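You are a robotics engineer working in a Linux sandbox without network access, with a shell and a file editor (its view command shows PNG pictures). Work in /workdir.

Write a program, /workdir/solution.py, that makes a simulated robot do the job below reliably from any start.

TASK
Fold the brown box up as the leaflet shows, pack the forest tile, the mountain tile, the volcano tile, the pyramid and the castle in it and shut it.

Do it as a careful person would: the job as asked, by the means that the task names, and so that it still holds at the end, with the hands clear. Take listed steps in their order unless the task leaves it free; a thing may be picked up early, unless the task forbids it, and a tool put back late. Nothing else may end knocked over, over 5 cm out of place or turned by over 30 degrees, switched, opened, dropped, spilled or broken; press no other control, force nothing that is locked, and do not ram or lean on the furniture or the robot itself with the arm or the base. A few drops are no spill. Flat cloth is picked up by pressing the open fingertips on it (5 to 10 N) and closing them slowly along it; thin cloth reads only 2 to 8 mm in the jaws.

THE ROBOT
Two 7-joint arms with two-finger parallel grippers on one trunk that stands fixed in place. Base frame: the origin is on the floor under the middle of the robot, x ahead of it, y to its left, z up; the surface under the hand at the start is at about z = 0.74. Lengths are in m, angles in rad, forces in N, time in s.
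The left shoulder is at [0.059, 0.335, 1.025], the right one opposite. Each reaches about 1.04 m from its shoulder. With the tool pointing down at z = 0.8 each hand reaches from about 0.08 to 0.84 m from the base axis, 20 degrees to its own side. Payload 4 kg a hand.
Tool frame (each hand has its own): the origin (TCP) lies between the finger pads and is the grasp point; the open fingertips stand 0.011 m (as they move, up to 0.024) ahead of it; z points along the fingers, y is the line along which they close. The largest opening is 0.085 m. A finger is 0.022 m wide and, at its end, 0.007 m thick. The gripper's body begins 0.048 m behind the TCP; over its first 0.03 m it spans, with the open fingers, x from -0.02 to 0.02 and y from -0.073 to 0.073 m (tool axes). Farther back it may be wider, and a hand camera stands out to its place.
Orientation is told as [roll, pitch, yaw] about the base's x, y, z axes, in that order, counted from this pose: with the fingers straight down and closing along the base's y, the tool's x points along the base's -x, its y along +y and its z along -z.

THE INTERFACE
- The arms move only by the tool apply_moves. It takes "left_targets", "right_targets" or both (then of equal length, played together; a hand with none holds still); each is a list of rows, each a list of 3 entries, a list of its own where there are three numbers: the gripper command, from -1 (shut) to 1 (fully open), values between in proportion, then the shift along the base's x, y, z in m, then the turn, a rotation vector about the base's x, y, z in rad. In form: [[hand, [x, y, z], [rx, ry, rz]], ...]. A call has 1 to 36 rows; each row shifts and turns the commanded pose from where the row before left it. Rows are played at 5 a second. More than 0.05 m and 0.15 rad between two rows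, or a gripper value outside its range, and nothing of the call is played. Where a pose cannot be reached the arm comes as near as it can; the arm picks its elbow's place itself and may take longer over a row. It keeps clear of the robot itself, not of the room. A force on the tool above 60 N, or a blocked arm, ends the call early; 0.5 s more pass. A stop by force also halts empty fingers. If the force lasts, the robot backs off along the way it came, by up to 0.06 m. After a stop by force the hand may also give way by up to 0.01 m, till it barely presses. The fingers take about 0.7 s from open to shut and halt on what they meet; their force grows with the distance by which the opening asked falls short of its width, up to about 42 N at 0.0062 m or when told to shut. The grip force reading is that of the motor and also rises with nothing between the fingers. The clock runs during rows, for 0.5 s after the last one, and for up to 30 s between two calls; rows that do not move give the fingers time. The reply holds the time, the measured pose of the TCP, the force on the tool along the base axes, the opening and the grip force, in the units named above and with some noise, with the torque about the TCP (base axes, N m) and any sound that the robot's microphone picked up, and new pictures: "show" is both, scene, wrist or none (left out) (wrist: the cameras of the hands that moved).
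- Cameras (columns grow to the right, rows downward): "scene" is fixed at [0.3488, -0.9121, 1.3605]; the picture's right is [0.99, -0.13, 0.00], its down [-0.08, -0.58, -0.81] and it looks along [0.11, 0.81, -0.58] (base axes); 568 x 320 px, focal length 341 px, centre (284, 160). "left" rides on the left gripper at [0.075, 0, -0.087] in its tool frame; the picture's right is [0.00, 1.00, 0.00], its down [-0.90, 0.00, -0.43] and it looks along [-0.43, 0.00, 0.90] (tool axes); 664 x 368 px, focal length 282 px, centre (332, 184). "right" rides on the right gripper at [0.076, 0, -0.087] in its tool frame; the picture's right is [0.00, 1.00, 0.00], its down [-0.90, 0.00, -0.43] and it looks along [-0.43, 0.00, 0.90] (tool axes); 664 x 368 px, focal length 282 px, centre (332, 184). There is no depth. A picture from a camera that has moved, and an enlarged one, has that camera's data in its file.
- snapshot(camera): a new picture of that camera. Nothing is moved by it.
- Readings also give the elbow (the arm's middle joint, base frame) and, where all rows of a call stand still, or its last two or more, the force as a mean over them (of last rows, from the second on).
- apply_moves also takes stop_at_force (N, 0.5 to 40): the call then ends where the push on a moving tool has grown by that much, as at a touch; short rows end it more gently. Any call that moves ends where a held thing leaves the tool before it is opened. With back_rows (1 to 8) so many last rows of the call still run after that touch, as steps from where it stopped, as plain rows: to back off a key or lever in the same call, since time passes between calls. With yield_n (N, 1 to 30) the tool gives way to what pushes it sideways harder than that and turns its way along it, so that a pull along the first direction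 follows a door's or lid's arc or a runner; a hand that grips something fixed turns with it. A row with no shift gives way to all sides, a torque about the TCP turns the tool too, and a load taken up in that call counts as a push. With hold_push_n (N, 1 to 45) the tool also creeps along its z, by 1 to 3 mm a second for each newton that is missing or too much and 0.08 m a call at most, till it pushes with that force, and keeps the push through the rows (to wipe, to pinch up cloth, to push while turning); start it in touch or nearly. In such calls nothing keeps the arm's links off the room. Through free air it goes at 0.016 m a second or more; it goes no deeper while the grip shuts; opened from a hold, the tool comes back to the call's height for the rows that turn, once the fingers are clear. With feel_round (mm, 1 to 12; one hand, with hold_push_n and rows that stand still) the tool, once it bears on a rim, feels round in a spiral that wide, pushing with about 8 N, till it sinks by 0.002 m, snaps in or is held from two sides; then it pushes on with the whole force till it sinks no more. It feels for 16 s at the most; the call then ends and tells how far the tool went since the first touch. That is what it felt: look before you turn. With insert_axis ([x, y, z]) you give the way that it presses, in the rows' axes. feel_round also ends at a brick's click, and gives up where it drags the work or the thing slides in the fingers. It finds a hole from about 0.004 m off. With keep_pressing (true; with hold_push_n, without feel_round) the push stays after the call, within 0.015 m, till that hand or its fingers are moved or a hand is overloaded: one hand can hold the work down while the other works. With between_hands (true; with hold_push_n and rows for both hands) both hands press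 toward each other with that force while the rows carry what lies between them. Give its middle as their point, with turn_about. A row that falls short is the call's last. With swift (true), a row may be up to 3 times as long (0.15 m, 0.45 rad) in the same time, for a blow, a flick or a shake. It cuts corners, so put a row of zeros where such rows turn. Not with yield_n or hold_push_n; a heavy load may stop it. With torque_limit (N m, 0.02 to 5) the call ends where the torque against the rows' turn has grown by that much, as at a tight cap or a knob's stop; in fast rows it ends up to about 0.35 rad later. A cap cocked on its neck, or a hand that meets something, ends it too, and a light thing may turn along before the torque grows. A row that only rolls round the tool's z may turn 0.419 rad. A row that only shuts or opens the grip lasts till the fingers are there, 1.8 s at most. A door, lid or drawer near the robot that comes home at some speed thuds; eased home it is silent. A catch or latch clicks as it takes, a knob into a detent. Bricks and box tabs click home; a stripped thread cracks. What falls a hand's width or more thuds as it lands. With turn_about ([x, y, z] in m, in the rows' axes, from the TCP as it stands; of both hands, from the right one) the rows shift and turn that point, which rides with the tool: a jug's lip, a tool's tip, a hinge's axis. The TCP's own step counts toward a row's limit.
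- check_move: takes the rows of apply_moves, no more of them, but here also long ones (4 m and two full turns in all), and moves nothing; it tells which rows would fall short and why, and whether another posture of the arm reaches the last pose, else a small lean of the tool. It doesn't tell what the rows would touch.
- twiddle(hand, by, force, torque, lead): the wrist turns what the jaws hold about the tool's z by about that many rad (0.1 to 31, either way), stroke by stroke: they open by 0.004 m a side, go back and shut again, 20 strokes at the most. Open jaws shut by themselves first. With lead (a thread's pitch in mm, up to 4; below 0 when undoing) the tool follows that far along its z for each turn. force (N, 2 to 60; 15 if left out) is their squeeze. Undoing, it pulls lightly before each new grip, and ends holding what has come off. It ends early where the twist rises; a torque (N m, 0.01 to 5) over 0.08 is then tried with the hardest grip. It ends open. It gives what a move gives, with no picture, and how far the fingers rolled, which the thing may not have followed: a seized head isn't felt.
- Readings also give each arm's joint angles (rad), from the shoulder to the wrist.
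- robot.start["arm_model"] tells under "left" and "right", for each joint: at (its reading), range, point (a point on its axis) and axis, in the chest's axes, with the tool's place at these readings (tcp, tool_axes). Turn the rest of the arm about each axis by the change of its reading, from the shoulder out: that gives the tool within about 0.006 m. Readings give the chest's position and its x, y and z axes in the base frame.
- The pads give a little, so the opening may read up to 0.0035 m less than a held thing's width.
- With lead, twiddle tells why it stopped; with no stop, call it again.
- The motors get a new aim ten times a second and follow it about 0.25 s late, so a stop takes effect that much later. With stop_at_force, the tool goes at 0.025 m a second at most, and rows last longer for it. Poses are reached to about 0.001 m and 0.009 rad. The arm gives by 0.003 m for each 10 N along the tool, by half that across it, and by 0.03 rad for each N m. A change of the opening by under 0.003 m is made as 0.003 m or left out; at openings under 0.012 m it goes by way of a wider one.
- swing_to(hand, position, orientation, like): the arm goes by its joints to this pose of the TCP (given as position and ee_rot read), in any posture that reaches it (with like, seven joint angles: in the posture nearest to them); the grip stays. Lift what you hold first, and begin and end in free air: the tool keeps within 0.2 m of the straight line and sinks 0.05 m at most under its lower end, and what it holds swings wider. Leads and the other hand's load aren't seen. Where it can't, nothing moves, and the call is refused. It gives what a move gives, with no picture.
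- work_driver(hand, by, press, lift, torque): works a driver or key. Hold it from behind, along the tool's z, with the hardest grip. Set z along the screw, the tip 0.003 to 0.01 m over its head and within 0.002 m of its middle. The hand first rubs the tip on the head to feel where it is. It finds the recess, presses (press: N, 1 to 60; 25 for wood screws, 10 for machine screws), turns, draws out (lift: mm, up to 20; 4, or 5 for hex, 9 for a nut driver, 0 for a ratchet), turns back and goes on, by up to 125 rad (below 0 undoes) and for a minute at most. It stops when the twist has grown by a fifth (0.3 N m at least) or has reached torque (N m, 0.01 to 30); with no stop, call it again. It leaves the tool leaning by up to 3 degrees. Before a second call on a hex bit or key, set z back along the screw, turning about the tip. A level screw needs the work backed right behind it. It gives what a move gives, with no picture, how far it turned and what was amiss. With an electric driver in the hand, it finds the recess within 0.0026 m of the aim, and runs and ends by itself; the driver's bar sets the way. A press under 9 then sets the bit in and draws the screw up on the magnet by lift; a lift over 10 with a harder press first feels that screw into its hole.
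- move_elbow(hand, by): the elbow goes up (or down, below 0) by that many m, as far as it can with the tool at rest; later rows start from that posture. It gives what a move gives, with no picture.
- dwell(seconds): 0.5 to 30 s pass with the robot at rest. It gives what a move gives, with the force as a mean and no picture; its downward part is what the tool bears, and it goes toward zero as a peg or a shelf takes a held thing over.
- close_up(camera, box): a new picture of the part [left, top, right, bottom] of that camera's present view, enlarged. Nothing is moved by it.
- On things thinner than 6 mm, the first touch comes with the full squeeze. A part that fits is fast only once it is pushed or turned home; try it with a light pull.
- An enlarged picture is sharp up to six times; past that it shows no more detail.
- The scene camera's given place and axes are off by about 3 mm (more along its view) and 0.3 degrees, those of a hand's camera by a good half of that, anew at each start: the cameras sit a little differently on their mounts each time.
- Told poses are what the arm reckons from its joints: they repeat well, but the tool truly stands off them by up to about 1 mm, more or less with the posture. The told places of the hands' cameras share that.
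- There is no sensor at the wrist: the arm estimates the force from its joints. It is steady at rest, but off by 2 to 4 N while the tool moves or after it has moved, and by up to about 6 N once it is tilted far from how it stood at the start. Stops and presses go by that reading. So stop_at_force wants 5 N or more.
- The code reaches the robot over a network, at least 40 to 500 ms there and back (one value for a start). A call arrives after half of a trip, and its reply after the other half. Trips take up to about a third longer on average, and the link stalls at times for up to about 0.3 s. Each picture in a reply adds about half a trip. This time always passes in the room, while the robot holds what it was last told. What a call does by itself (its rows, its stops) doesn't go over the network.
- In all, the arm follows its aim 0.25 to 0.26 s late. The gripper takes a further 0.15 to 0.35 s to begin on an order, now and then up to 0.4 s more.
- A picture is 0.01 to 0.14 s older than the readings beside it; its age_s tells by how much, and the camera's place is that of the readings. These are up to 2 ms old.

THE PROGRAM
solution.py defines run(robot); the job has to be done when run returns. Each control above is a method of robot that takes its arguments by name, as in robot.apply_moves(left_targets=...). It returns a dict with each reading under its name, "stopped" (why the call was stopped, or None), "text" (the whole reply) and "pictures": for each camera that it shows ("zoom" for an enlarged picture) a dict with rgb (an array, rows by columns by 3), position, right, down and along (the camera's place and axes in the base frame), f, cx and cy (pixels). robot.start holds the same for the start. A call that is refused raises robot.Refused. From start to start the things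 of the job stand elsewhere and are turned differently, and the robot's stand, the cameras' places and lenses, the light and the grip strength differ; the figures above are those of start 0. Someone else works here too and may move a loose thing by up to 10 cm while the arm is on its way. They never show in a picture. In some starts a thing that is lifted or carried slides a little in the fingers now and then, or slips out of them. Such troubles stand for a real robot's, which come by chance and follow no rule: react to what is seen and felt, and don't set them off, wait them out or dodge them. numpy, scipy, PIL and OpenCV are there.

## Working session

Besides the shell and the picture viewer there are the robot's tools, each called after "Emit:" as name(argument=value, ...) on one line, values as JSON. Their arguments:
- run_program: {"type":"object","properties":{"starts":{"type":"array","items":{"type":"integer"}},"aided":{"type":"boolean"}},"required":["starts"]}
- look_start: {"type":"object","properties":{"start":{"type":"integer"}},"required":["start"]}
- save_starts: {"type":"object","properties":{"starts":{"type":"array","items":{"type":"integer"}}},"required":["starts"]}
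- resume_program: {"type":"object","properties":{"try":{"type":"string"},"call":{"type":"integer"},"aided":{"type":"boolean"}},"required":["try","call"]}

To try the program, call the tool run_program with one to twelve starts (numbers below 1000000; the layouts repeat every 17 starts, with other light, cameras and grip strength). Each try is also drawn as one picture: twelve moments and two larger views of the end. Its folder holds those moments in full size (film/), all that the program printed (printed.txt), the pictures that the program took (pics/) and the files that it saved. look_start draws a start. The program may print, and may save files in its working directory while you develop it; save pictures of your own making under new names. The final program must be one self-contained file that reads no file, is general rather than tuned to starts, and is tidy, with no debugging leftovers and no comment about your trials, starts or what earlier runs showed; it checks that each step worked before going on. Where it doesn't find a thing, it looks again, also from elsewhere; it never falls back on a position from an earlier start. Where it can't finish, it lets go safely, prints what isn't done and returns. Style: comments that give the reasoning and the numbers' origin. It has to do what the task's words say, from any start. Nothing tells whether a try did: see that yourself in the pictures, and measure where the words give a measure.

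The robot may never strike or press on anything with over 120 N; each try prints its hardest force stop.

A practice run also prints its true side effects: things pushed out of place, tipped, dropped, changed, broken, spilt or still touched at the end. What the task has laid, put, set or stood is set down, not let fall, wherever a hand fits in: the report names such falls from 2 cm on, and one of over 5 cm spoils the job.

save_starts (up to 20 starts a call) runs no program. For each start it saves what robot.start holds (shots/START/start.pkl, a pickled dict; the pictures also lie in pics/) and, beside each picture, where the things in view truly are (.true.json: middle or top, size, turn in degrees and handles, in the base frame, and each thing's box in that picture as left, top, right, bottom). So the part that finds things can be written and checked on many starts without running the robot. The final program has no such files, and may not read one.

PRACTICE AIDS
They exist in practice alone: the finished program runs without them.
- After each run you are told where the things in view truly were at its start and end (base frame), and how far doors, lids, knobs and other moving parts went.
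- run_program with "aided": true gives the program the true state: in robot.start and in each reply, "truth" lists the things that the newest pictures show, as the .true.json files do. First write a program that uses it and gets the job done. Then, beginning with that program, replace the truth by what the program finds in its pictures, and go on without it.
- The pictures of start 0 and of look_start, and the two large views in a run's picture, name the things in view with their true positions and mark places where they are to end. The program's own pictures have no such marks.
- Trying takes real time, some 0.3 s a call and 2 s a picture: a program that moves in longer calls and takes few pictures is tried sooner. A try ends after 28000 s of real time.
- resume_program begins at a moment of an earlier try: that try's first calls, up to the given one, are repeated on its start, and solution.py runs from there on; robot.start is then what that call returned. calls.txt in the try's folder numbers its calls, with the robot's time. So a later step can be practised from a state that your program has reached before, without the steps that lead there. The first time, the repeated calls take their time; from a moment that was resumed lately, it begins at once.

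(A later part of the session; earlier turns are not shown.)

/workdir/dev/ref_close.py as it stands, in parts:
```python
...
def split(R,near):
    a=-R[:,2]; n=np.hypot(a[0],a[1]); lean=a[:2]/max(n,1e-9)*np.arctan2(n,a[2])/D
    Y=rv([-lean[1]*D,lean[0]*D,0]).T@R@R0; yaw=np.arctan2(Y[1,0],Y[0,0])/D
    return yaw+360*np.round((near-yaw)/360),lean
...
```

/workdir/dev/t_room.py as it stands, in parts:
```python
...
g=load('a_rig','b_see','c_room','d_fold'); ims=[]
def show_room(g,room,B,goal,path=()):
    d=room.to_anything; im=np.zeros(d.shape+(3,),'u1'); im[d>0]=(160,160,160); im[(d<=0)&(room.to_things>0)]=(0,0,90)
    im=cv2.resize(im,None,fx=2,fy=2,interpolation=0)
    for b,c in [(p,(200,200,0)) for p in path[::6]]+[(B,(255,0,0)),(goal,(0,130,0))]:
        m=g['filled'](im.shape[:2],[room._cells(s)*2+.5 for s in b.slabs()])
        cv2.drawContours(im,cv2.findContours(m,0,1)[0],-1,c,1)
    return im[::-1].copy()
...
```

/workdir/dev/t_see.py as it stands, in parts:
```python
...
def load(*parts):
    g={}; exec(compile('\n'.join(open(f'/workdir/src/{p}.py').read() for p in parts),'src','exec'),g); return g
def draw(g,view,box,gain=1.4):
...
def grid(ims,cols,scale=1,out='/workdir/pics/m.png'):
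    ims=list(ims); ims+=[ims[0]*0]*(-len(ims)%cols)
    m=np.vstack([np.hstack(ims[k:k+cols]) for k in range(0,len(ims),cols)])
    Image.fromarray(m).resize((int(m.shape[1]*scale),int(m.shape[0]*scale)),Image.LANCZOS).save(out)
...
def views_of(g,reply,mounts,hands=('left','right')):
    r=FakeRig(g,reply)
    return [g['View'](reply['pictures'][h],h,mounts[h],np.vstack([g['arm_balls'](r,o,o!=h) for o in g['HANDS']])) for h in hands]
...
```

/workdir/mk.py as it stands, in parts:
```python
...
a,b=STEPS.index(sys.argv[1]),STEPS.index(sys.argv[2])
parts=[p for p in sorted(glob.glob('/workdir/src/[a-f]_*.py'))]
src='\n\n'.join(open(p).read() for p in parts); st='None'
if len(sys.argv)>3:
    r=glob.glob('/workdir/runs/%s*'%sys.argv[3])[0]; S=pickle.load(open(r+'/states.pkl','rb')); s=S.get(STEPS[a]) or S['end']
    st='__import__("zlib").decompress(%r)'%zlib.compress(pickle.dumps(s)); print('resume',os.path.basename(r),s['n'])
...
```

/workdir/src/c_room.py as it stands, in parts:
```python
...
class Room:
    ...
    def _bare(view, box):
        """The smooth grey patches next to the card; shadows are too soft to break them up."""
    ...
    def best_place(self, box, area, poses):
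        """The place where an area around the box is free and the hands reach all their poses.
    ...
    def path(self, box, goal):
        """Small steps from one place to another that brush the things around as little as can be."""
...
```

Emit:
run_program(starts=[34,47,37], aided=true)

```text
start 34: the program ran to its end; ended at 403 s after 189 calls; force stops 0; side effects: tile board was pushed out of place; picture: runs/054_start34/film.png
truly, at the start (base frame, m): brown box middle [0.485, -0.185, 0.741], turned -180.0 degrees; forest tile middle [0.307, 0.087, 0.756], turned -167.0 degrees; brown box inside top [0.485, -0.186, 0.743], turned -180.0 degrees; mountain tile middle [0.39, 0.106, 0.756], turned -167.0 degrees; volcano tile middle [0.473, 0.124, 0.756], turned -167.0 degrees; pyramid middle [0.329, 0.174, 0.756], turned -167.0 degrees; castle middle [0.417, 0.194, 0.756], turned -167.0 degrees; brown box front wall middle [0.485, -0.078, 0.741], turned to -0.0 degrees (shut 90.0, open 0.0); brown box wall top middle [0.485, -0.05, 0.741], turned to -0.0 degrees (shut 90.0, open 0.0); flannel middle [0.576, 0.351, 0.756], its own corners [[0.692, 0.4, 0.741], [0.628, 0.317, 0.741], [0.497, 0.282, 0.741], [0.502, 0.431, 0.741]], 33% lying open; brown box inner wall middle [0.485, -0.023, 0.741], turned to -0.0 degrees (shut 90.0, open 0.0); brown box right front ear middle [0.364, -0.078, 0.741], turned to -0.0 degrees (shut 90.0, open 0.0); tile board middle [0.382, 0.145, 0.743], turned -77.0 degrees; brown box right side middle [0.364, -0.185, 0.741], turned to 0.0 degrees (shut 90.0, open 0.0); brown box left front ear middle [0.606, -0.077, 0.741], turned to -0.0 degrees (shut 90.0, open 0.0); brown box left side middle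 [0.606, -0.184, 0.741], turned to 0.0 degrees (shut 90.0, open 0.0)
truly, at the end (base frame, m): brown box middle [0.378, 0.042, 0.741], turned 178.0 degrees; forest tile middle [0.275, 0.262, 0.756], turned 179.0 degrees; brown box inside top [0.378, 0.04, 0.743], turned 178.0 degrees; mountain tile middle [0.356, 0.258, 0.756], turned -179.0 degrees; volcano tile middle [0.442, 0.257, 0.756], turned 177.0 degrees; pyramid middle [0.318, 0.34, 0.756], turned 178.0 degrees; castle middle [0.407, 0.336, 0.756], turned 177.0 degrees; brown box left front ear middle [0.449, 0.12, 0.768], turned to 85.8 degrees (shut 90.0, open 0.0); brown box right front ear middle [0.311, 0.127, 0.769], turned to 81.9 degrees (shut 90.0, open 0.0); brown box front wall middle [0.381, 0.148, 0.742], turned to 0.0 degrees (shut 90.0, open 0.0); brown box wall top middle [0.382, 0.176, 0.742], turned to -0.1 degrees (shut 90.0, open 0.0); brown box inner wall middle [0.383, 0.203, 0.742], turned to 0.1 degrees (shut 90.0, open 0.0); brown box left side middle [0.476, 0.038, 0.766], turned to 86.3 degrees (shut 90.0, open 0.0); brown box right side middle [0.279, 0.045, 0.766], turned to 84.8 degrees (shut 90.0, open 0.0); brown box left back ear middle [0.445, -0.041, 0.768], turned to 86.0 degrees (shut 90.0, open 0.0); brown box right back ear middle [0.303, -0.036, 0.768], turned to 86.1 degrees (shut 90.0, open 0.0)
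truly, parts that move: brown box front wall turns from 90 (shut) to 0 (open) degrees: -0 at the start, -0 to 0.4 on the way, 0 at the end; brown box wall top turns from 90 (shut) to 0 (open) degrees: -0 at the start, -0.1 to 0.3 on the way, -0.1 at the end; brown box inner wall turns from 90 (shut) to 0 (open) degrees: -0 at the start, -0 to 0.1 on the way, 0.1 at the end; brown box right front ear turns from 90 (shut) to 0 (open) degrees: -0 at the start, -23.4 to 148.6 on the way, 81.9 at the end; brown box right side turns from 90 (shut) to 0 (open) degrees: 0 at the start, 0 to 144.5 on the way, 84.8 at the end; brown box left front ear turns from 90 (shut) to 0 (open) degrees: -0 at the start, -22.9 to 147.8 on the way, 85.8 at the end; brown box left side turns from 90 (shut) to 0 (open) degrees: 0 at the start, 0 to 144.3 on the way, 86.3 at the end; brown box back wall turns from 90 (shut) to 0 (open) degrees: -0 at the start, -0.1 to 0.3 on the way, 0 at the end
done fw 89/0 wt 85/-0 iw 95/0 fs 86/86 ffe 86/86 fbe 86/86 ns 86/85 nfe 86/82 nbe 86/86

start 47: the program ran to its end; ended at 368 s after 150 calls; force stops 0; side effects: none; picture: runs/054_start47/film.png
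truly, at the start (base frame, m): brown box middle [0.548, -0.238, 0.741], turned 178.0 degrees; forest tile middle [0.51, 0.067, 0.756], turned 163.0 degrees; brown box inside top [0.548, -0.24, 0.743], turned 178.0 degrees; mountain tile middle [0.591, 0.041, 0.756], turned 163.0 degrees; volcano tile middle [0.672, 0.016, 0.756], turned 163.0 degrees; pyramid middle [0.572, 0.131, 0.756], turned 163.0 degrees; castle middle [0.657, 0.104, 0.756], turned 163.0 degrees; tile board middle [0.603, 0.08, 0.743], turned -107.0 degrees; brown box right front ear middle [0.431, -0.127, 0.741], turned to -0.0 degrees (shut 90.0, open 0.0); brown box right side middle [0.427, -0.234, 0.741], turned to 0.0 degrees (shut 90.0, open 0.0); brown box front wall middle [0.552, -0.132, 0.741], turned to -0.0 degrees (shut 90.0, open 0.0); brown box wall top middle [0.553, -0.104, 0.741], turned to -0.0 degrees (shut 90.0, open 0.0); brown box right back ear middle [0.424, -0.34, 0.741], turned to 0.0 degrees (shut 90.0, open 0.0); brown box inner wall middle [0.553, -0.077, 0.741], turned to -0.0 degrees (shut 90.0, open 0.0); brown box back wall middle [0.545, -0.345, 0.741], turned to -0.0 degrees (shut 90.0, open 0.0); flannel middle [0.776, 0.3, 0.756], its own corners [[0.892, 0.35, 0.741], [0.828, 0.267, 0.741], [0.698, 0.231, 0.741], [0.702, 0.381, 0.741]], 33% lying open
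truly, at the end (base frame, m): brown box middle [0.542, -0.229, 0.741], turned 179.0 degrees; forest tile middle [0.51, 0.067, 0.756], turned 163.0 degrees; brown box inside top [0.541, -0.23, 0.743], turned 179.0 degrees; mountain tile middle [0.591, 0.041, 0.756], turned 163.0 degrees; pyramid middle [0.572, 0.131, 0.756], turned 163.0 degrees; castle middle [0.657, 0.104, 0.756], turned 163.0 degrees; brown box wall top middle [0.542, -0.15, 0.791], turned to 82.6 degrees (shut 90.0, open 0.0); brown box inner wall middle [0.542, -0.154, 0.767], turned to 96.5 degrees (shut 90.0, open 0.0); brown box front wall middle [0.542, -0.147, 0.766], turned to 89.5 degrees (shut 90.0, open 0.0); brown box left front ear middle [0.61, -0.151, 0.767], turned to 89.6 degrees (shut 90.0, open 0.0); brown box right front ear middle [0.475, -0.15, 0.767], turned to 89.6 degrees (shut 90.0, open 0.0); brown box left side middle [0.638, -0.23, 0.766], turned to 88.9 degrees (shut 90.0, open 0.0); brown box right side middle [0.445, -0.228, 0.766], turned to 88.9 degrees (shut 90.0, open 0.0); brown box left back ear middle [0.61, -0.31, 0.767], turned to 85.9 degrees (shut 90.0, open 0.0); brown box right back ear middle [0.471, -0.308, 0.767], turned to 85.8 degrees (shut 90.0, open 0.0); brown box back wall middle [0.541, -0.335, 0.742], turned to 0.0 degrees (shut 90.0, open 0.0)
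truly, parts that move: brown box right front ear turns from 90 (shut) to 0 (open) degrees: -0 at the start, -23.9 to 148.1 on the way, 89.6 at the end; brown box right side turns from 90 (shut) to 0 (open) degrees: 0 at the start, 0 to 144.7 on the way, 88.9 at the end; brown box front wall turns from 90 (shut) to 0 (open) degrees: -0 at the start, -0.1 to 90.6 on the way, 89.5 at the end; brown box wall top turns from 90 (shut) to 0 (open) degrees: -0 at the start, -0 to 82.6 on the way, 82.6 at the end; brown box right back ear turns from 90 (shut) to 0 (open) degrees: 0 at the start, -23.9 to 148.1 on the way, 85.8 at the end; brown box inner wall turns from 90 (shut) to 0 (open) degrees: -0 at the start, -0 to 118 on the way, 96.5 at the end; brown box back wall turns from 90 (shut) to 0 (open) degrees: -0 at the start, -0.1 to 0.3 on the way, 0 at the end; brown box left side turns from 90 (shut) to 0 (open) degrees: 0 at the start, 0 to 143.2 on the way, 88.9 at the end
done fw 89/90 wt 85/83 iw 95/96 fs 89/89 ffe 86/90 fbe 86/86 ns 90/89 nfe 86/90 nbe 86/86

start 37: the program ran to its end; ended at 95 s after 63 calls; force stops 0; side effects: none; picture: runs/054_start37/film.png
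truly, at the start (base frame, m): brown box middle [0.468, -0.114, 0.741], turned 145.0 degrees; forest tile middle [0.54, 0.227, 0.756], turned 10.0 degrees; brown box inside top [0.467, -0.115, 0.743], turned 145.0 degrees; mountain tile middle [0.457, 0.212, 0.756], turned 10.0 degrees; volcano tile middle [0.373, 0.197, 0.756], turned 10.0 degrees; pyramid middle [0.515, 0.141, 0.756], turned 10.0 degrees; castle middle [0.426, 0.125, 0.756], turned 10.0 degrees; flannel middle [0.626, 0.401, 0.756], its own corners [[0.742, 0.45, 0.741], [0.678, 0.367, 0.741], [0.547, 0.332, 0.741], [0.552, 0.481, 0.741]], 33% lying open; tile board middle [0.464, 0.173, 0.743], turned 100.0 degrees; brown box right side middle [0.368, -0.045, 0.741], turned to 0.0 degrees (shut 90.0, open 0.0); brown box back wall middle [0.407, -0.201, 0.741], turned to -0.0 degrees (shut 90.0, open 0.0); brown box front wall middle [0.528, -0.026, 0.741], turned to -0.0 degrees (shut 90.0, open 0.0); brown box wall top middle [0.544, -0.003, 0.741], turned to -0.0 degrees (shut 90.0, open 0.0); brown box right back ear middle [0.308, -0.132, 0.741], turned to 0.0 degrees (shut 90.0, open 0.0); brown box left side middle [0.567, -0.183, 0.741], turned to 0.0 degrees (shut 90.0, open 0.0); brown box right front ear middle [0.429, 0.043, 0.741], turned to -0.0 degrees (shut 90.0, open 0.0)
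truly, at the end (base frame, m): brown box middle [0.483, -0.154, 0.741], turned 178.0 degrees; forest tile middle [0.54, 0.227, 0.756], turned 10.0 degrees; brown box inside top [0.483, -0.155, 0.743], turned 178.0 degrees; mountain tile middle [0.457, 0.212, 0.756], turned 10.0 degrees; volcano tile middle [0.373, 0.197, 0.756], turned 10.0 degrees; castle middle [0.426, 0.125, 0.756], turned 10.0 degrees; brown box lid middle [0.475, -0.361, 0.741], turned to 0.0 degrees (shut 90.0, open 0.0); brown box front wall middle [0.488, -0.048, 0.742], turned to 0.0 degrees (shut 90.0, open 0.0); brown box wall top middle [0.489, -0.02, 0.742], turned to -0.0 degrees (shut 90.0, open 0.0); brown box inner wall middle [0.49, 0.008, 0.742], turned to -0.0 degrees (shut 90.0, open 0.0); brown box back wall middle [0.479, -0.26, 0.741], turned to 0.0 degrees (shut 90.0, open 0.0); brown box lid flap middle [0.47, -0.457, 0.742], turned to 0.2 degrees (shut 90.0, open 0.0); brown box left lid wing middle [0.585, -0.369, 0.742], turned to 0.4 degrees (shut 90.0, open 0.0); brown box right lid wing middle [0.364, -0.359, 0.742], turned to 0.2 degrees (shut 90.0, open 0.0); brown box right front ear middle [0.367, -0.041, 0.742], turned to 0.0 degrees (shut 90.0, open 0.0); brown box right side middle [0.362, -0.149, 0.742], turned to 0.0 degrees (shut 90.0, open 0.0)
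truly, parts that move: brown box right side turns from 90 (shut) to 0 (open) degrees: 0 at the start, 0 to 0 on the way, 0 at the end; brown box back wall turns from 90 (shut) to 0 (open) degrees: -0 at the start, -0 to -0 on the way, 0 at the end; brown box front wall turns from 90 (shut) to 0 (open) degrees: -0 at the start, -0 to 0.1 on the way, 0 at the end; brown box wall top turns from 90 (shut) to 0 (open) degrees: -0 at the start, -0 to -0 on the way, -0 at the end; brown box right back ear turns from 90 (shut) to 0 (open) degrees: 0 at the start, 0 to 0 on the way, 0 at the end; brown box left side turns from 90 (shut) to 0 (open) degrees: 0 at the start, 0 to 0.2 on the way, 0.2 at the end; brown box right front ear turns from 90 (shut) to 0 (open) degrees: -0 at the start, -0 to -0 on the way, 0 at the end; brown box left back ear turns from 90 (shut) to 0 (open) degrees: 0 at the start, 0 to 0.1 on the way, 0.1 at the end
FAILED in make_room #63 Trouble('the blank could not be moved to a free place')
```

```bash
cd /workdir && cut -c1-190 runs/054_start37/log.txt | head -50; echo; cut -c1-190 runs/054_start34/log.txt | grep -v "^     #" | head -70
```

```text
== find_blank #0 t=0
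      fit 0.78
      fit 0.62
== make_room #13 t=26
  look #16 [ 467.4 -114.7  -34.7] err [-0.6 -0.7  0.3] 
     #18 l F[-1.4  1.4 15.5] e[ 2.6 -0.8  7.2] w0.0
     #18 r F[ 0.2  0.3 12.5] e[ 0.7 -0.6  4.6] w0.0
     #19 l F[-1.6  1.4 11.5] e[ 2.1 -0.1  4.2] w0.0
     #19 r F[-0.3  1.4 11.3] e[ 0.3 -0.7  3.3] w0.0
     #20 l F[4.3 0.3 6.6] e[5.5 1.7 4.2] w0.0
     #20 r F[-2.7 -1.1  8.4] e[-0.7 -1.   3.4] w0.0
  look #23 [ 473.8 -147.6  -15.9] err [-0.2 -1.6  0.1] 
  look #26 [ 473.5 -147.4  -16. ] err [-0.5 -1.4 -0. ] 
     #28 l F[-1.8  1.  15.1] e[ 2.8 -0.4  7. ] w0.0
     #28 r F[-0.5 -1.6  9.1] e[ 0.9 -1.1  4.8] w0.0
     #29 l F[-1.8  0.9 11.1] e[2.  0.2 4. ] w0.0
     #29 r F[-1.1 -1.9 12. ] e[ 1.1 -1.   5.2] w0.0
     #30 l F[ 1.6 -1.3 10.1] e[5.6 1.1 4. ] w0.0
     #30 r F[-7.4 -1.6 12.2] e[-1.9 -0.9  5.2] w0.0
  look #33 [ 480.8 -153.5   -8.2] err [-0.2 -1.5 -0.2] 
  look #36 [ 480.8 -153.4   -8.2] err [-0.2 -1.4 -0.2] 
     #38 l F[-0.5 -0.3 13.5] e[ 2.4 -1.   7.1] w0.0
     #38 r F[-1.4 -1.8 12.1] e[ 1.5 -1.1  5.1] w0.0
     #39 l F[-0.7 -0.6 10. ] e[ 1.6 -0.4  4.2] w0.0
     #39 r F[-1.1 -1.8 10.7] e[ 1.2 -1.2  4.5] w0.0
     #40 l F[5.  0.2 8.8] e[6.1 0.7 4.1] w0.0
     #40 r F[-4.8  0.3  9.3] e[-0.8 -0.5  4.4] w0.0
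  look #43 [ 481.8 -154.3   -5.4] err [-0.2 -1.3 -0.4] 
  look #46 [ 481.8 -154.4   -5.4] err [-0.2 -1.4 -0.4] 
     #48 l F[-1.8  0.8 15.5] e[ 3.2 -1.   7.1] w0.0
     #48 r F[0.5 0.5 9.7] e[ 1.3 -1.   5.3] w0.0
     #49 l F[-1.5 -0.4  9.3] e[ 2.3 -0.4  3.9] w0.0
     #49 r F[0.4 0.6 9.9] e[ 1.3 -1.1  5.2] w0.0
     #50 l F[ 2.7 -0.4  7.5] e[6.  0.5 3.9] w0.0
     #50 r F[-4.5 -1.4 10.4] e[-1.7 -0.6  5.1] w0.0
  look #53 [ 483.  -155.1   -3.7] err [-1.  -1.1  0.3] 
  look #56 [ 483.1 -154.9   -3.7] err [-0.9 -0.9  0.3] 
     #58 l F[-2.1  0.5 16.7] e[ 2.6 -1.   7.1] w0.0
     #58 r F[-2.6 -1.5 10.7] e[ 1.  -0.7  5.3] w0.0
     #59 l F[-1.1 -0.4  9.4] e[ 1.5 -0.1  3. ] w0.0
     #59 r F[-3.3 -0.6 10. ] e[ 0.7 -0.6  4.5] w0.0
     #60 l F[ 4.9 -3.3  5.7] e[5.2 0.  2.8] w0.0
     #60 r F[-5.4 -0.4 10. ] e[-0.8 -0.1  4.4] w0.0
  look #63 [ 483.  -154.7   -2.4] err [ 0.  -0.7 -0.4] 
Traceback (most recent call last):
  File "solution.py", line 1107, in run
    step(job)
    ~~~~^^^^^
  File "solution.py", line 786, in make_room
    raise Trouble("the blank could not be moved to a free place")

== find_blank #0 t=0
== make_room #13 t=26
  look #16 [ 484.2 -185.4    0.3] err [-0.8 -0.4  0.3] 
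      fit 0.12
  look #22 [404.1  -5.1  -1.4] err [-0.9 -1.1  0.6] 
  look #25 [404.   -5.2  -1.5] err [-1.  -1.2  0.5] 
  look #32 [387.6  27.9  -2.4] err [-1.4 -1.1  0.6] 
  look #35 [387.6  28.   -2.4] err [-1.4 -1.   0.6] 
  look #42 [383.4  38.9  -2.7] err [-1.6 -0.1  0.3] 
  look #45 [383.4  38.8  -2.8] err [-1.6 -0.2  0.2] 
  look #52 [382.1  41.7  -2.9] err [-0.9 -0.3  0.1] 
== fold_sides #52 t=80
  look #55 [382.5  41.9  -2.9] err [-0.5 -0.1  0.1] 
  look #61 [382.7  41.9  -2.9] err [-0.3 -0.1  0.1] 
  look #74 [381.1  41.3  -3.5] err [ 0.1 -0.7  0.5] fs 86/86 ffe 1/-10 fbe 1/-10
  look #76 [380.5  41.4  -3.4] err [-0.5 -0.6  0.6] fs 86/86 ffe -12/-10 fbe -10/-10
  look #89 [383.1  41.6  -2.6] err [-0.9 -0.4  0.4] fs 86/86 ffe -12/-10 fbe -10/? ns 86/86 nfe -0/-10 nbe 1/-10
  look #91 [383.3  41.8  -2.7] err [-0.7 -0.2  0.3] fs 86/86 ffe -12/-10 fbe -10/? ns 86/86 nfe -12/-10 nbe -10/-10
== fold_ears #91 t=179
  look #115 [382.   43.3  -2.7] err [-1.   0.3  0.3] fs 86/86 ffe -12/? fbe 86/86 ns 86/86 nfe -12/-10 nbe 86/86
  look #120 [381.6  43.3  -2.7] err [-1.4  0.3  0.3] fs 86/86 ffe -12/? fbe 86/86 ns 86/86 nfe -12/-10 nbe 86/86
      fit 0.69
      fit 0.30
  look #135 [380.4  39.4  -2.9] err [-1.6 -3.6  0.1] fs 86/? ffe 86/86 fbe 86/86 ns 87/? nfe -11/-10 nbe 86/86
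      fit 0.68
      fit 0.38
  look #138 [380.4  39.4  -3. ] err [-1.6 -3.6  0. ] fs 86/86 ffe 86/86 fbe 86/86 ns 87/86 nfe -10/? nbe 86/86
      fit 0.68
      fit 0.39
  look #144 [380.4  39.5  -3. ] err [-1.6 -3.5  0. ] fs 86/86 ffe 86/86 fbe 86/86 ns 87/86 nfe -10/? nbe 86/86
== fold_front #153 t=328
  look #189 [376.5  42.1  -1.8] err [-1.5  0.1  0.2] fw 89/0 wt 85/-0 iw 95/0 fs 86/86 ffe 86/86 fbe 86/86 ns 86/85 nfe 86/82 nbe 86/86
== end #189 t=402
done fw 89/0 wt 85/-0 iw 95/0 fs 86/86 ffe 86/86 fbe 86/86 ns 86/85 nfe 86/82 nbe 86/86
```

```bash
cd /workdir && cut -c1-190 runs/054_start47/log.txt | sed -n '1,200p' | awk 'NR>8' | cut -c1-150 | head -120; cat > dev/t_room2.py <<'E'
from t_room import *
import glob
def rec_view(g,r): return views_of(g,{**r['reply'],'pictures':{r['hand']:r['picture']}},{r['hand']:r['mount']},[r['hand']])[0]
if __name__=='__main__':
  ims=[];vs=[]
  for d in sorted(glob.glob('runs/'+sys.argv[1]+'*')):
    S=pickle.load(open(d+'/states.pkl','rb')); R=pickle.load(open(d+'/views.pkl','rb')); st=S['make_room']
    V=[rec_view(g,r) for r in R if r['n']<=st['n']][-8:]
    for v in V: v.mount=st['mounts'][v.hand]
    B=g['Box'](*st['box']); room=g['Room'](V,B)
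    area = [(-158, -280), (-100, -345), (100, -345), (165, -280), (175, 140), (100, 212),(-100, 212), (-158, 140)]
    goal=room.best_place(B,area,g['folding_poses']); path=room.path(B,goal); print(d,goal.x,goal.y,goal.yaw)
    ims.append(show_room(g,room,B,goal,path))
    if not vs:
        for v in V:
            im=draw(g,v,B); m=room._bare(v,B)>0; im[m]=im[m]*np.array([.6,1,.6]); vs.append(im)
  grid(ims,4,out='pics/m2.png'); grid(vs,4,.6)
  a,b=np.array(Image.open('pics/m.png')),np.array(Image.open('pics/m2.png')); b=cv2.resize(b,(a.shape[1],int(b.shape[0]*a.shape[1]/b.shape[1]))); Image.fromarray(np.vstack([a,b])).save('pics/m.png')
E
python3 dev/t_room2.py 054
```

```text
  look #22 [ 551.6 -236.4   -1.1] err [-0.4  0.6 -0.1] 
== fold_sides #22 t=41
  look #25 [ 551.3 -236.4   -1.2] err [-0.7  0.6 -0.2] 
     #28 l F[-2.7 -0.3 26.3] e[ 7.7 -3.9 23.2] w0.0
     #29 l F[-3.7  1.  32.7] e[ 9.2 -4.9 28.3] w0.0
  look #31 [ 551.7 -236.6   -1.2] err [-0.3  0.4 -0.2] 
     #33 r F[ 8.  -1.2  6. ] e[ 9.2 -0.7  7.6] w85.5
     #34 r F[16.4 -1.   5.5] e[13.7 -1.1  9.1] w85.5
     #35 r F[10.3 -2.5  7. ] e[10.1 -1.8  6.9] w85.5
     #38 r F[ 3.  -0.2  6. ] e[3.8 0.3 4.4] w85.5
     #39 r F[3.9 0.2 9.5] e[5.7 0.4 6.7] w85.5
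     #40 r F[ 4.  -0.8 10.6] e[6.4 0.8 7.6] w85.5
  look #44 [ 549.5 -236.8   -1.9] err [-0.5  0.2  0.1] fs 87/85 ffe 0/-7 fbe 1/-7
  look #46 [ 549.5 -236.5   -1.8] err [-0.5  0.5  0.2] fs 87/85 ffe -12/-7 fbe -8/-7
     #48 r F[-13.7   1.1   7.2] e[-8.  -0.1  0.3] w85.5
     #49 r F[-10.5  -1.1   8.1] e[-5.2 -0.7  1.1] w85.5
     #52 r F[-2.5  2.1 10.1] e[1.2 1.  4.8] w85.5
     #53 r F[-3.6  2.4  9.1] e[1.  1.9 5.5] w86.6
     #54 r F[-3.2  3.2  9.4] e[0.8 3.1 5.5] w86.6
  look #58 [ 553.  -236.9   -0.9] err [-1.   0.1  0.1] fs 86/85 ffe -12/-7 fbe -8/? ns 88/86 nfe -0/-10 nbe 1/-10
  look #60 [ 553.4 -236.5   -0.9] err [-0.6  0.5  0.1] fs 86/85 ffe -12/-7 fbe -8/-7 ns 88/86 nfe -12/-10 nbe -11/?
== fold_ears #60 t=144
     #80 l F[-1.9 -1.5 -2. ] e[ 2.6  0.4 -0.3] w0.0
  look #84 [ 548.3 -231.6   -0.3] err [ 0.3  1.4 -0.3] fs 87/85 ffe -12/? fbe 86/86 ns 88/86 nfe -12/-10 nbe 86/86
     #87 l F[-6.   2.2 28.4] e[ 7.7 -5.6 23.7] w0.0
  look #89 [ 548.1 -231.9   -0.3] err [ 0.1  1.1 -0.3] fs 87/85 ffe -12/? fbe 86/86 ns 88/86 nfe -12/-10 nbe 86/86
  look #104 [ 548.3 -230.1   -0.3] err [ 3.3 -1.1 -0.3] fs 86/? ffe 86/86 fbe 86/86 ns 87/? nfe -10/-10 nbe 86/86
  look #107 [ 548.3 -230.2   -0.3] err [ 3.3 -1.2 -0.3] fs 86/86 ffe 86/86 fbe 86/86 ns 87/86 nfe -10/? nbe 86/86
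     #110 r F[ 3.1 -1.2 23.4] e[ 4.4  0.2 13.1] w0.0
     #111 r F[ 3.2 -2.2 34.5] e[ 6.2  0.2 18.6] w0.0
  look #113 [ 548.4 -230.2   -0.2] err [ 3.4 -1.2 -0.2] fs 86/86 ffe 86/86 fbe 86/86 ns 87/86 nfe -10/? nbe 86/86
     #117 l F[-4.3  1.3 -0.4] e[-2.5  1.  -0.5] w3.3
     #119 l F[-5.5  0.2  0.6] e[-2.8  0.4 -0.5] w3.0
== fold_front #122 t=304
     #124 l F[-2.4 12.9  5.5] e[ 3.8 11.2  2.1] w57.0
     #125 l F[-2.5 16.6  5.3] e[ 4.8 14.1  1. ] w57.3
     #126 l F[-0.6 12.3  8.7] e[4.4 8.3 6.6] w57.0
     #131 l F[-3.9  0.8  3.3] e[ 0.8 -1.9  2.6] w51.4
     #132 l F[-2.6  2.6  9.1] e[ 2.1 -1.   5.4] w17.8
     #139 r F[ 2.2 -1.2 21.2] e[ 3.   0.6 10.3] w0.0
     #140 r F[ 1.9 -0.5 26.4] e[ 3.7  0.7 13.1] w0.0
   #142 heard: click, click
  look #150 [ 541.3 -227.5   -0.8] err [-0.7  1.5  0.2] fw 89/90 wt 85/83 iw 95/96 fs 89/89 ffe 86/90 fbe 86/86 ns 90/89 nfe 86/90 nbe 86/86
== end #150 t=368
done fw 89/90 wt 85/83 iw 95/96 fs 89/89 ffe 86/90 fbe 86/86 ns 90/89 nfe 86/90 nbe 86/86
runs/054_start34 380.0 45.0 -3
runs/054_start37 480.0 -155.0 0
runs/054_start47 555.0 -235.0 0
```

View /workdir/pics/m.png

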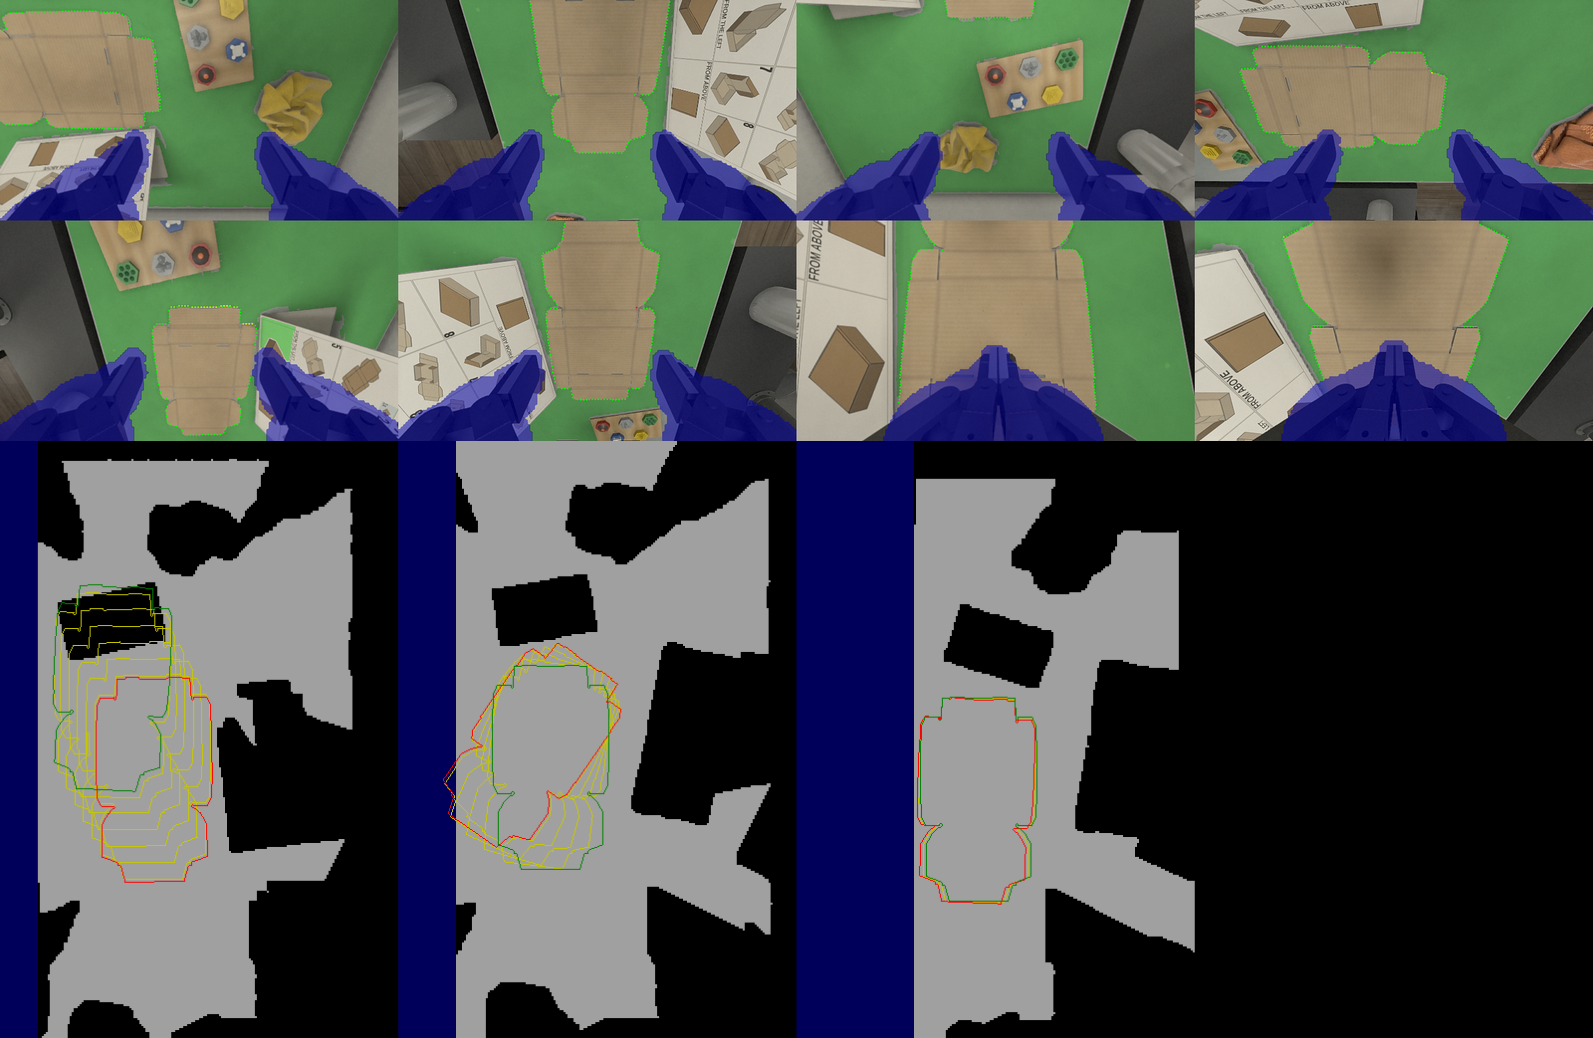

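```bash
cd /workdir && cat > dev/v.py <<'E'
"v.py run n1,n2.. [scale cols]: recorded views with the model that was held after them"
from t_see import *
import glob
g=load(*[p.split('/')[-1][:-3] for p in sorted(glob.glob('/workdir/src/[a-f]_*.py'))])
np.set_printoptions(precision=1,suppress=True,linewidth=200)
def rec_view(r): return views_of(g,{**r['reply'],'pictures':{r['hand']:r['picture']}},{r['hand']:r['mount']},[r['hand']])[0]
def recs(run): return pickle.load(open(glob.glob('/workdir/runs/'+run+'*')[0]+'/views.pkl','rb'))
def truebox(r):
    b=r['T']['brown box']; A={}
    for h in g['HINGES']:
        n=h.replace("far ","left ").replace("near ","right ").replace(" wing"," lid wing"); n="brown box "+("lid flap" if h=="flap" else n)
        A[h]=r['T'].get(n,{}).get('now',0)
    return g['Box'](b['centre'][0]*1000,b['centre'][1]*1000,g['wrap'](b['yaw']-180),A)
if __name__=='__main__':
    R=recs(sys.argv[1]); ims=[]
    for n in map(int,sys.argv[2].split(',')):
        i=[k for k,r in enumerate(R) if r['n']<=n][-1]; v=rec_view(R[i]); B=g['Box'](*R[min(i+1,len(R)-1)]['box'])
        B,q=g['fit_box']([v],B,{}); print(R[i]['n'],v.hand,v.mount,np.array([B.x,B.y,B.yaw]),round(q,2),R[i]['T'].get('brown box',{}).get('centre'))
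        ims.append(draw(g,v,B))
    grid(ims,int(sys.argv[4]) if len(sys.argv)>4 else 2,float(sys.argv[3]) if len(sys.argv)>3 else 1)
E
python3 dev/v.py 054_start47 58,89,104,150
```

```text
58 right [-0.7 -0.2  0.6 -0.1 -0.   0.3] [ 553.3 -236.7   -0.9] 0.99 [0.554, -0.237, 0.741]
89 right [-0.7 -0.2  0.6 -0.1 -0.   0.3] [ 548.1 -231.9   -0.3] 0.98 [0.548, -0.233, 0.741]
104 left [ 0.3 -1.1  3.   0.1 -0.3  0.3] [ 548.3 -230.1   -0.2] 1.0 [0.545, -0.229, 0.741]
150 right [-0.7 -0.2  0.6 -0.1 -0.   0.3] [ 541.3 -227.5   -0.8] 0.99 [0.542, -0.229, 0.741]
```

View /workdir/pics/m.png

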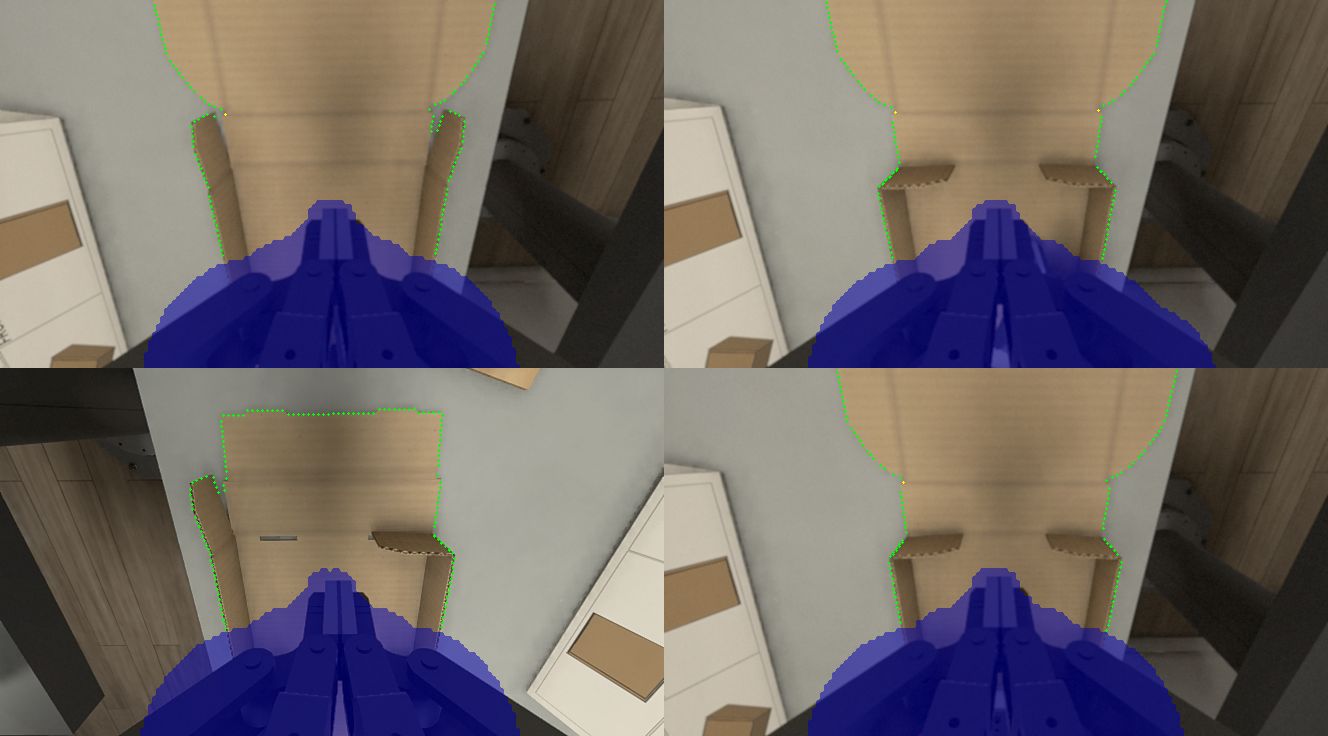

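```bash
cd /workdir && cat > dev/t_cal.py <<'E'
from v import *
for run in sys.argv[1:]:
    R=recs(run); S=pickle.load(open(glob.glob('/workdir/runs/'+run+'*')[0]+'/states.pkl','rb')); M=S['make_room']['mounts']; print(run,{h:np.round(m,2).tolist() for h,m in M.items()})
    for r in R:
        if r['hand']=='right' and r['n']>16: continue
        v=rec_view(r); B=truebox(r); o=''
        for m in (np.zeros(6),M[r['hand']]):
            v.mount=m; F,q=g['fit_box']([v],B,dict.fromkeys(g['HINGES'],.5)); o+='  %s %.2f'%(np.array([F.x-B.x,F.y-B.y,F.yaw-B.yaw]),q)
        print(r['n'],r['hand'][0],v.place.round(),v.axes[0],o)
E
python3 dev/t_cal.py 054_start47
```

```text
054_start47 {'left': [0.29, -1.11, 2.99, 0.06, -0.34, 0.26], 'right': [-0.73, -0.23, 0.61, -0.13, -0.02, 0.27]}
2 l [ 376.  109. 1159.] [-0.  1.  0.]   [3.4 2.  0.2] 0.98  [ 0.4  0.8 -0.2] 1.00
3 r [ 480. -164. 1159.] [ 1. -0.  0.]   [0.3 1.8 0. ] 0.99  [-0.   0.4 -0.2] 0.98
5 l [ 472.   25. 1159.] [-1.  0.  0.]   [0. 0. 0.] 0.00  [0. 0. 0.] 0.00
6 r [ 665. -380. 1159.] [ 0. -1. -0.]   [ 0.8 -0.8  0.2] 1.00  [ 0.4 -0.6 -0.1] 1.00
8 l [ 472.  134. 1159.] [ 1. -0. -0.]   [ 5.8 -2.7  0. ] 1.00  [ 2.3 -1.1 -0.2] 1.00
9 r [ 491. -455. 1159.] [-1. -0.  0.]   [-0.6 -0.8  0. ] 1.00  [ 0.3 -0.  -0.2] 1.00
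12 l [ 554. -187. 1004.] [-1.  0.  0.]   [-1.9 -0.3  0.5] 0.79  [ 0.4 -0.3 -0.2] 1.00
13 r [ 539. -526.  967.] [-1.  0. -0.]   [-1.  -0.8  0.1] 0.98  [ 0.3 -0.2 -0.2] 0.98
15 l [ 553. -187. 1004.] [-1.  0.  0.]   [-1.5 -0.6  0.6] 0.80  [ 0.4 -0.3 -0.1] 1.00
16 r [ 538. -525.  967.] [-1.  0. -0.]   [-0.8 -0.7  0.1] 0.99  [ 0.4 -0.1 -0.2] 1.00
21 l [ 557. -184. 1004.] [-1.  0. -0.]   [-2.8  0.5  0.5] 0.79  [-0.5  0.5 -0.1] 1.00
104 l [ 550.  -48. 1002.] [ 1. -0. -0.]   [ 4.7 -1.1  0.2] 0.84  [ 3.4 -1.1 -0.2] 1.00
107 l [ 550.  -47. 1002.] [ 1. -0.  0.]   [ 4.7 -1.3  0.1] 0.86  [ 3.4 -1.3 -0.2] 1.00
113 l [ 550.  -46. 1002.] [ 1. -0.  0.]   [ 4.7 -1.2  0.2] 0.85  [ 3.4 -1.2 -0.2] 1.00
```

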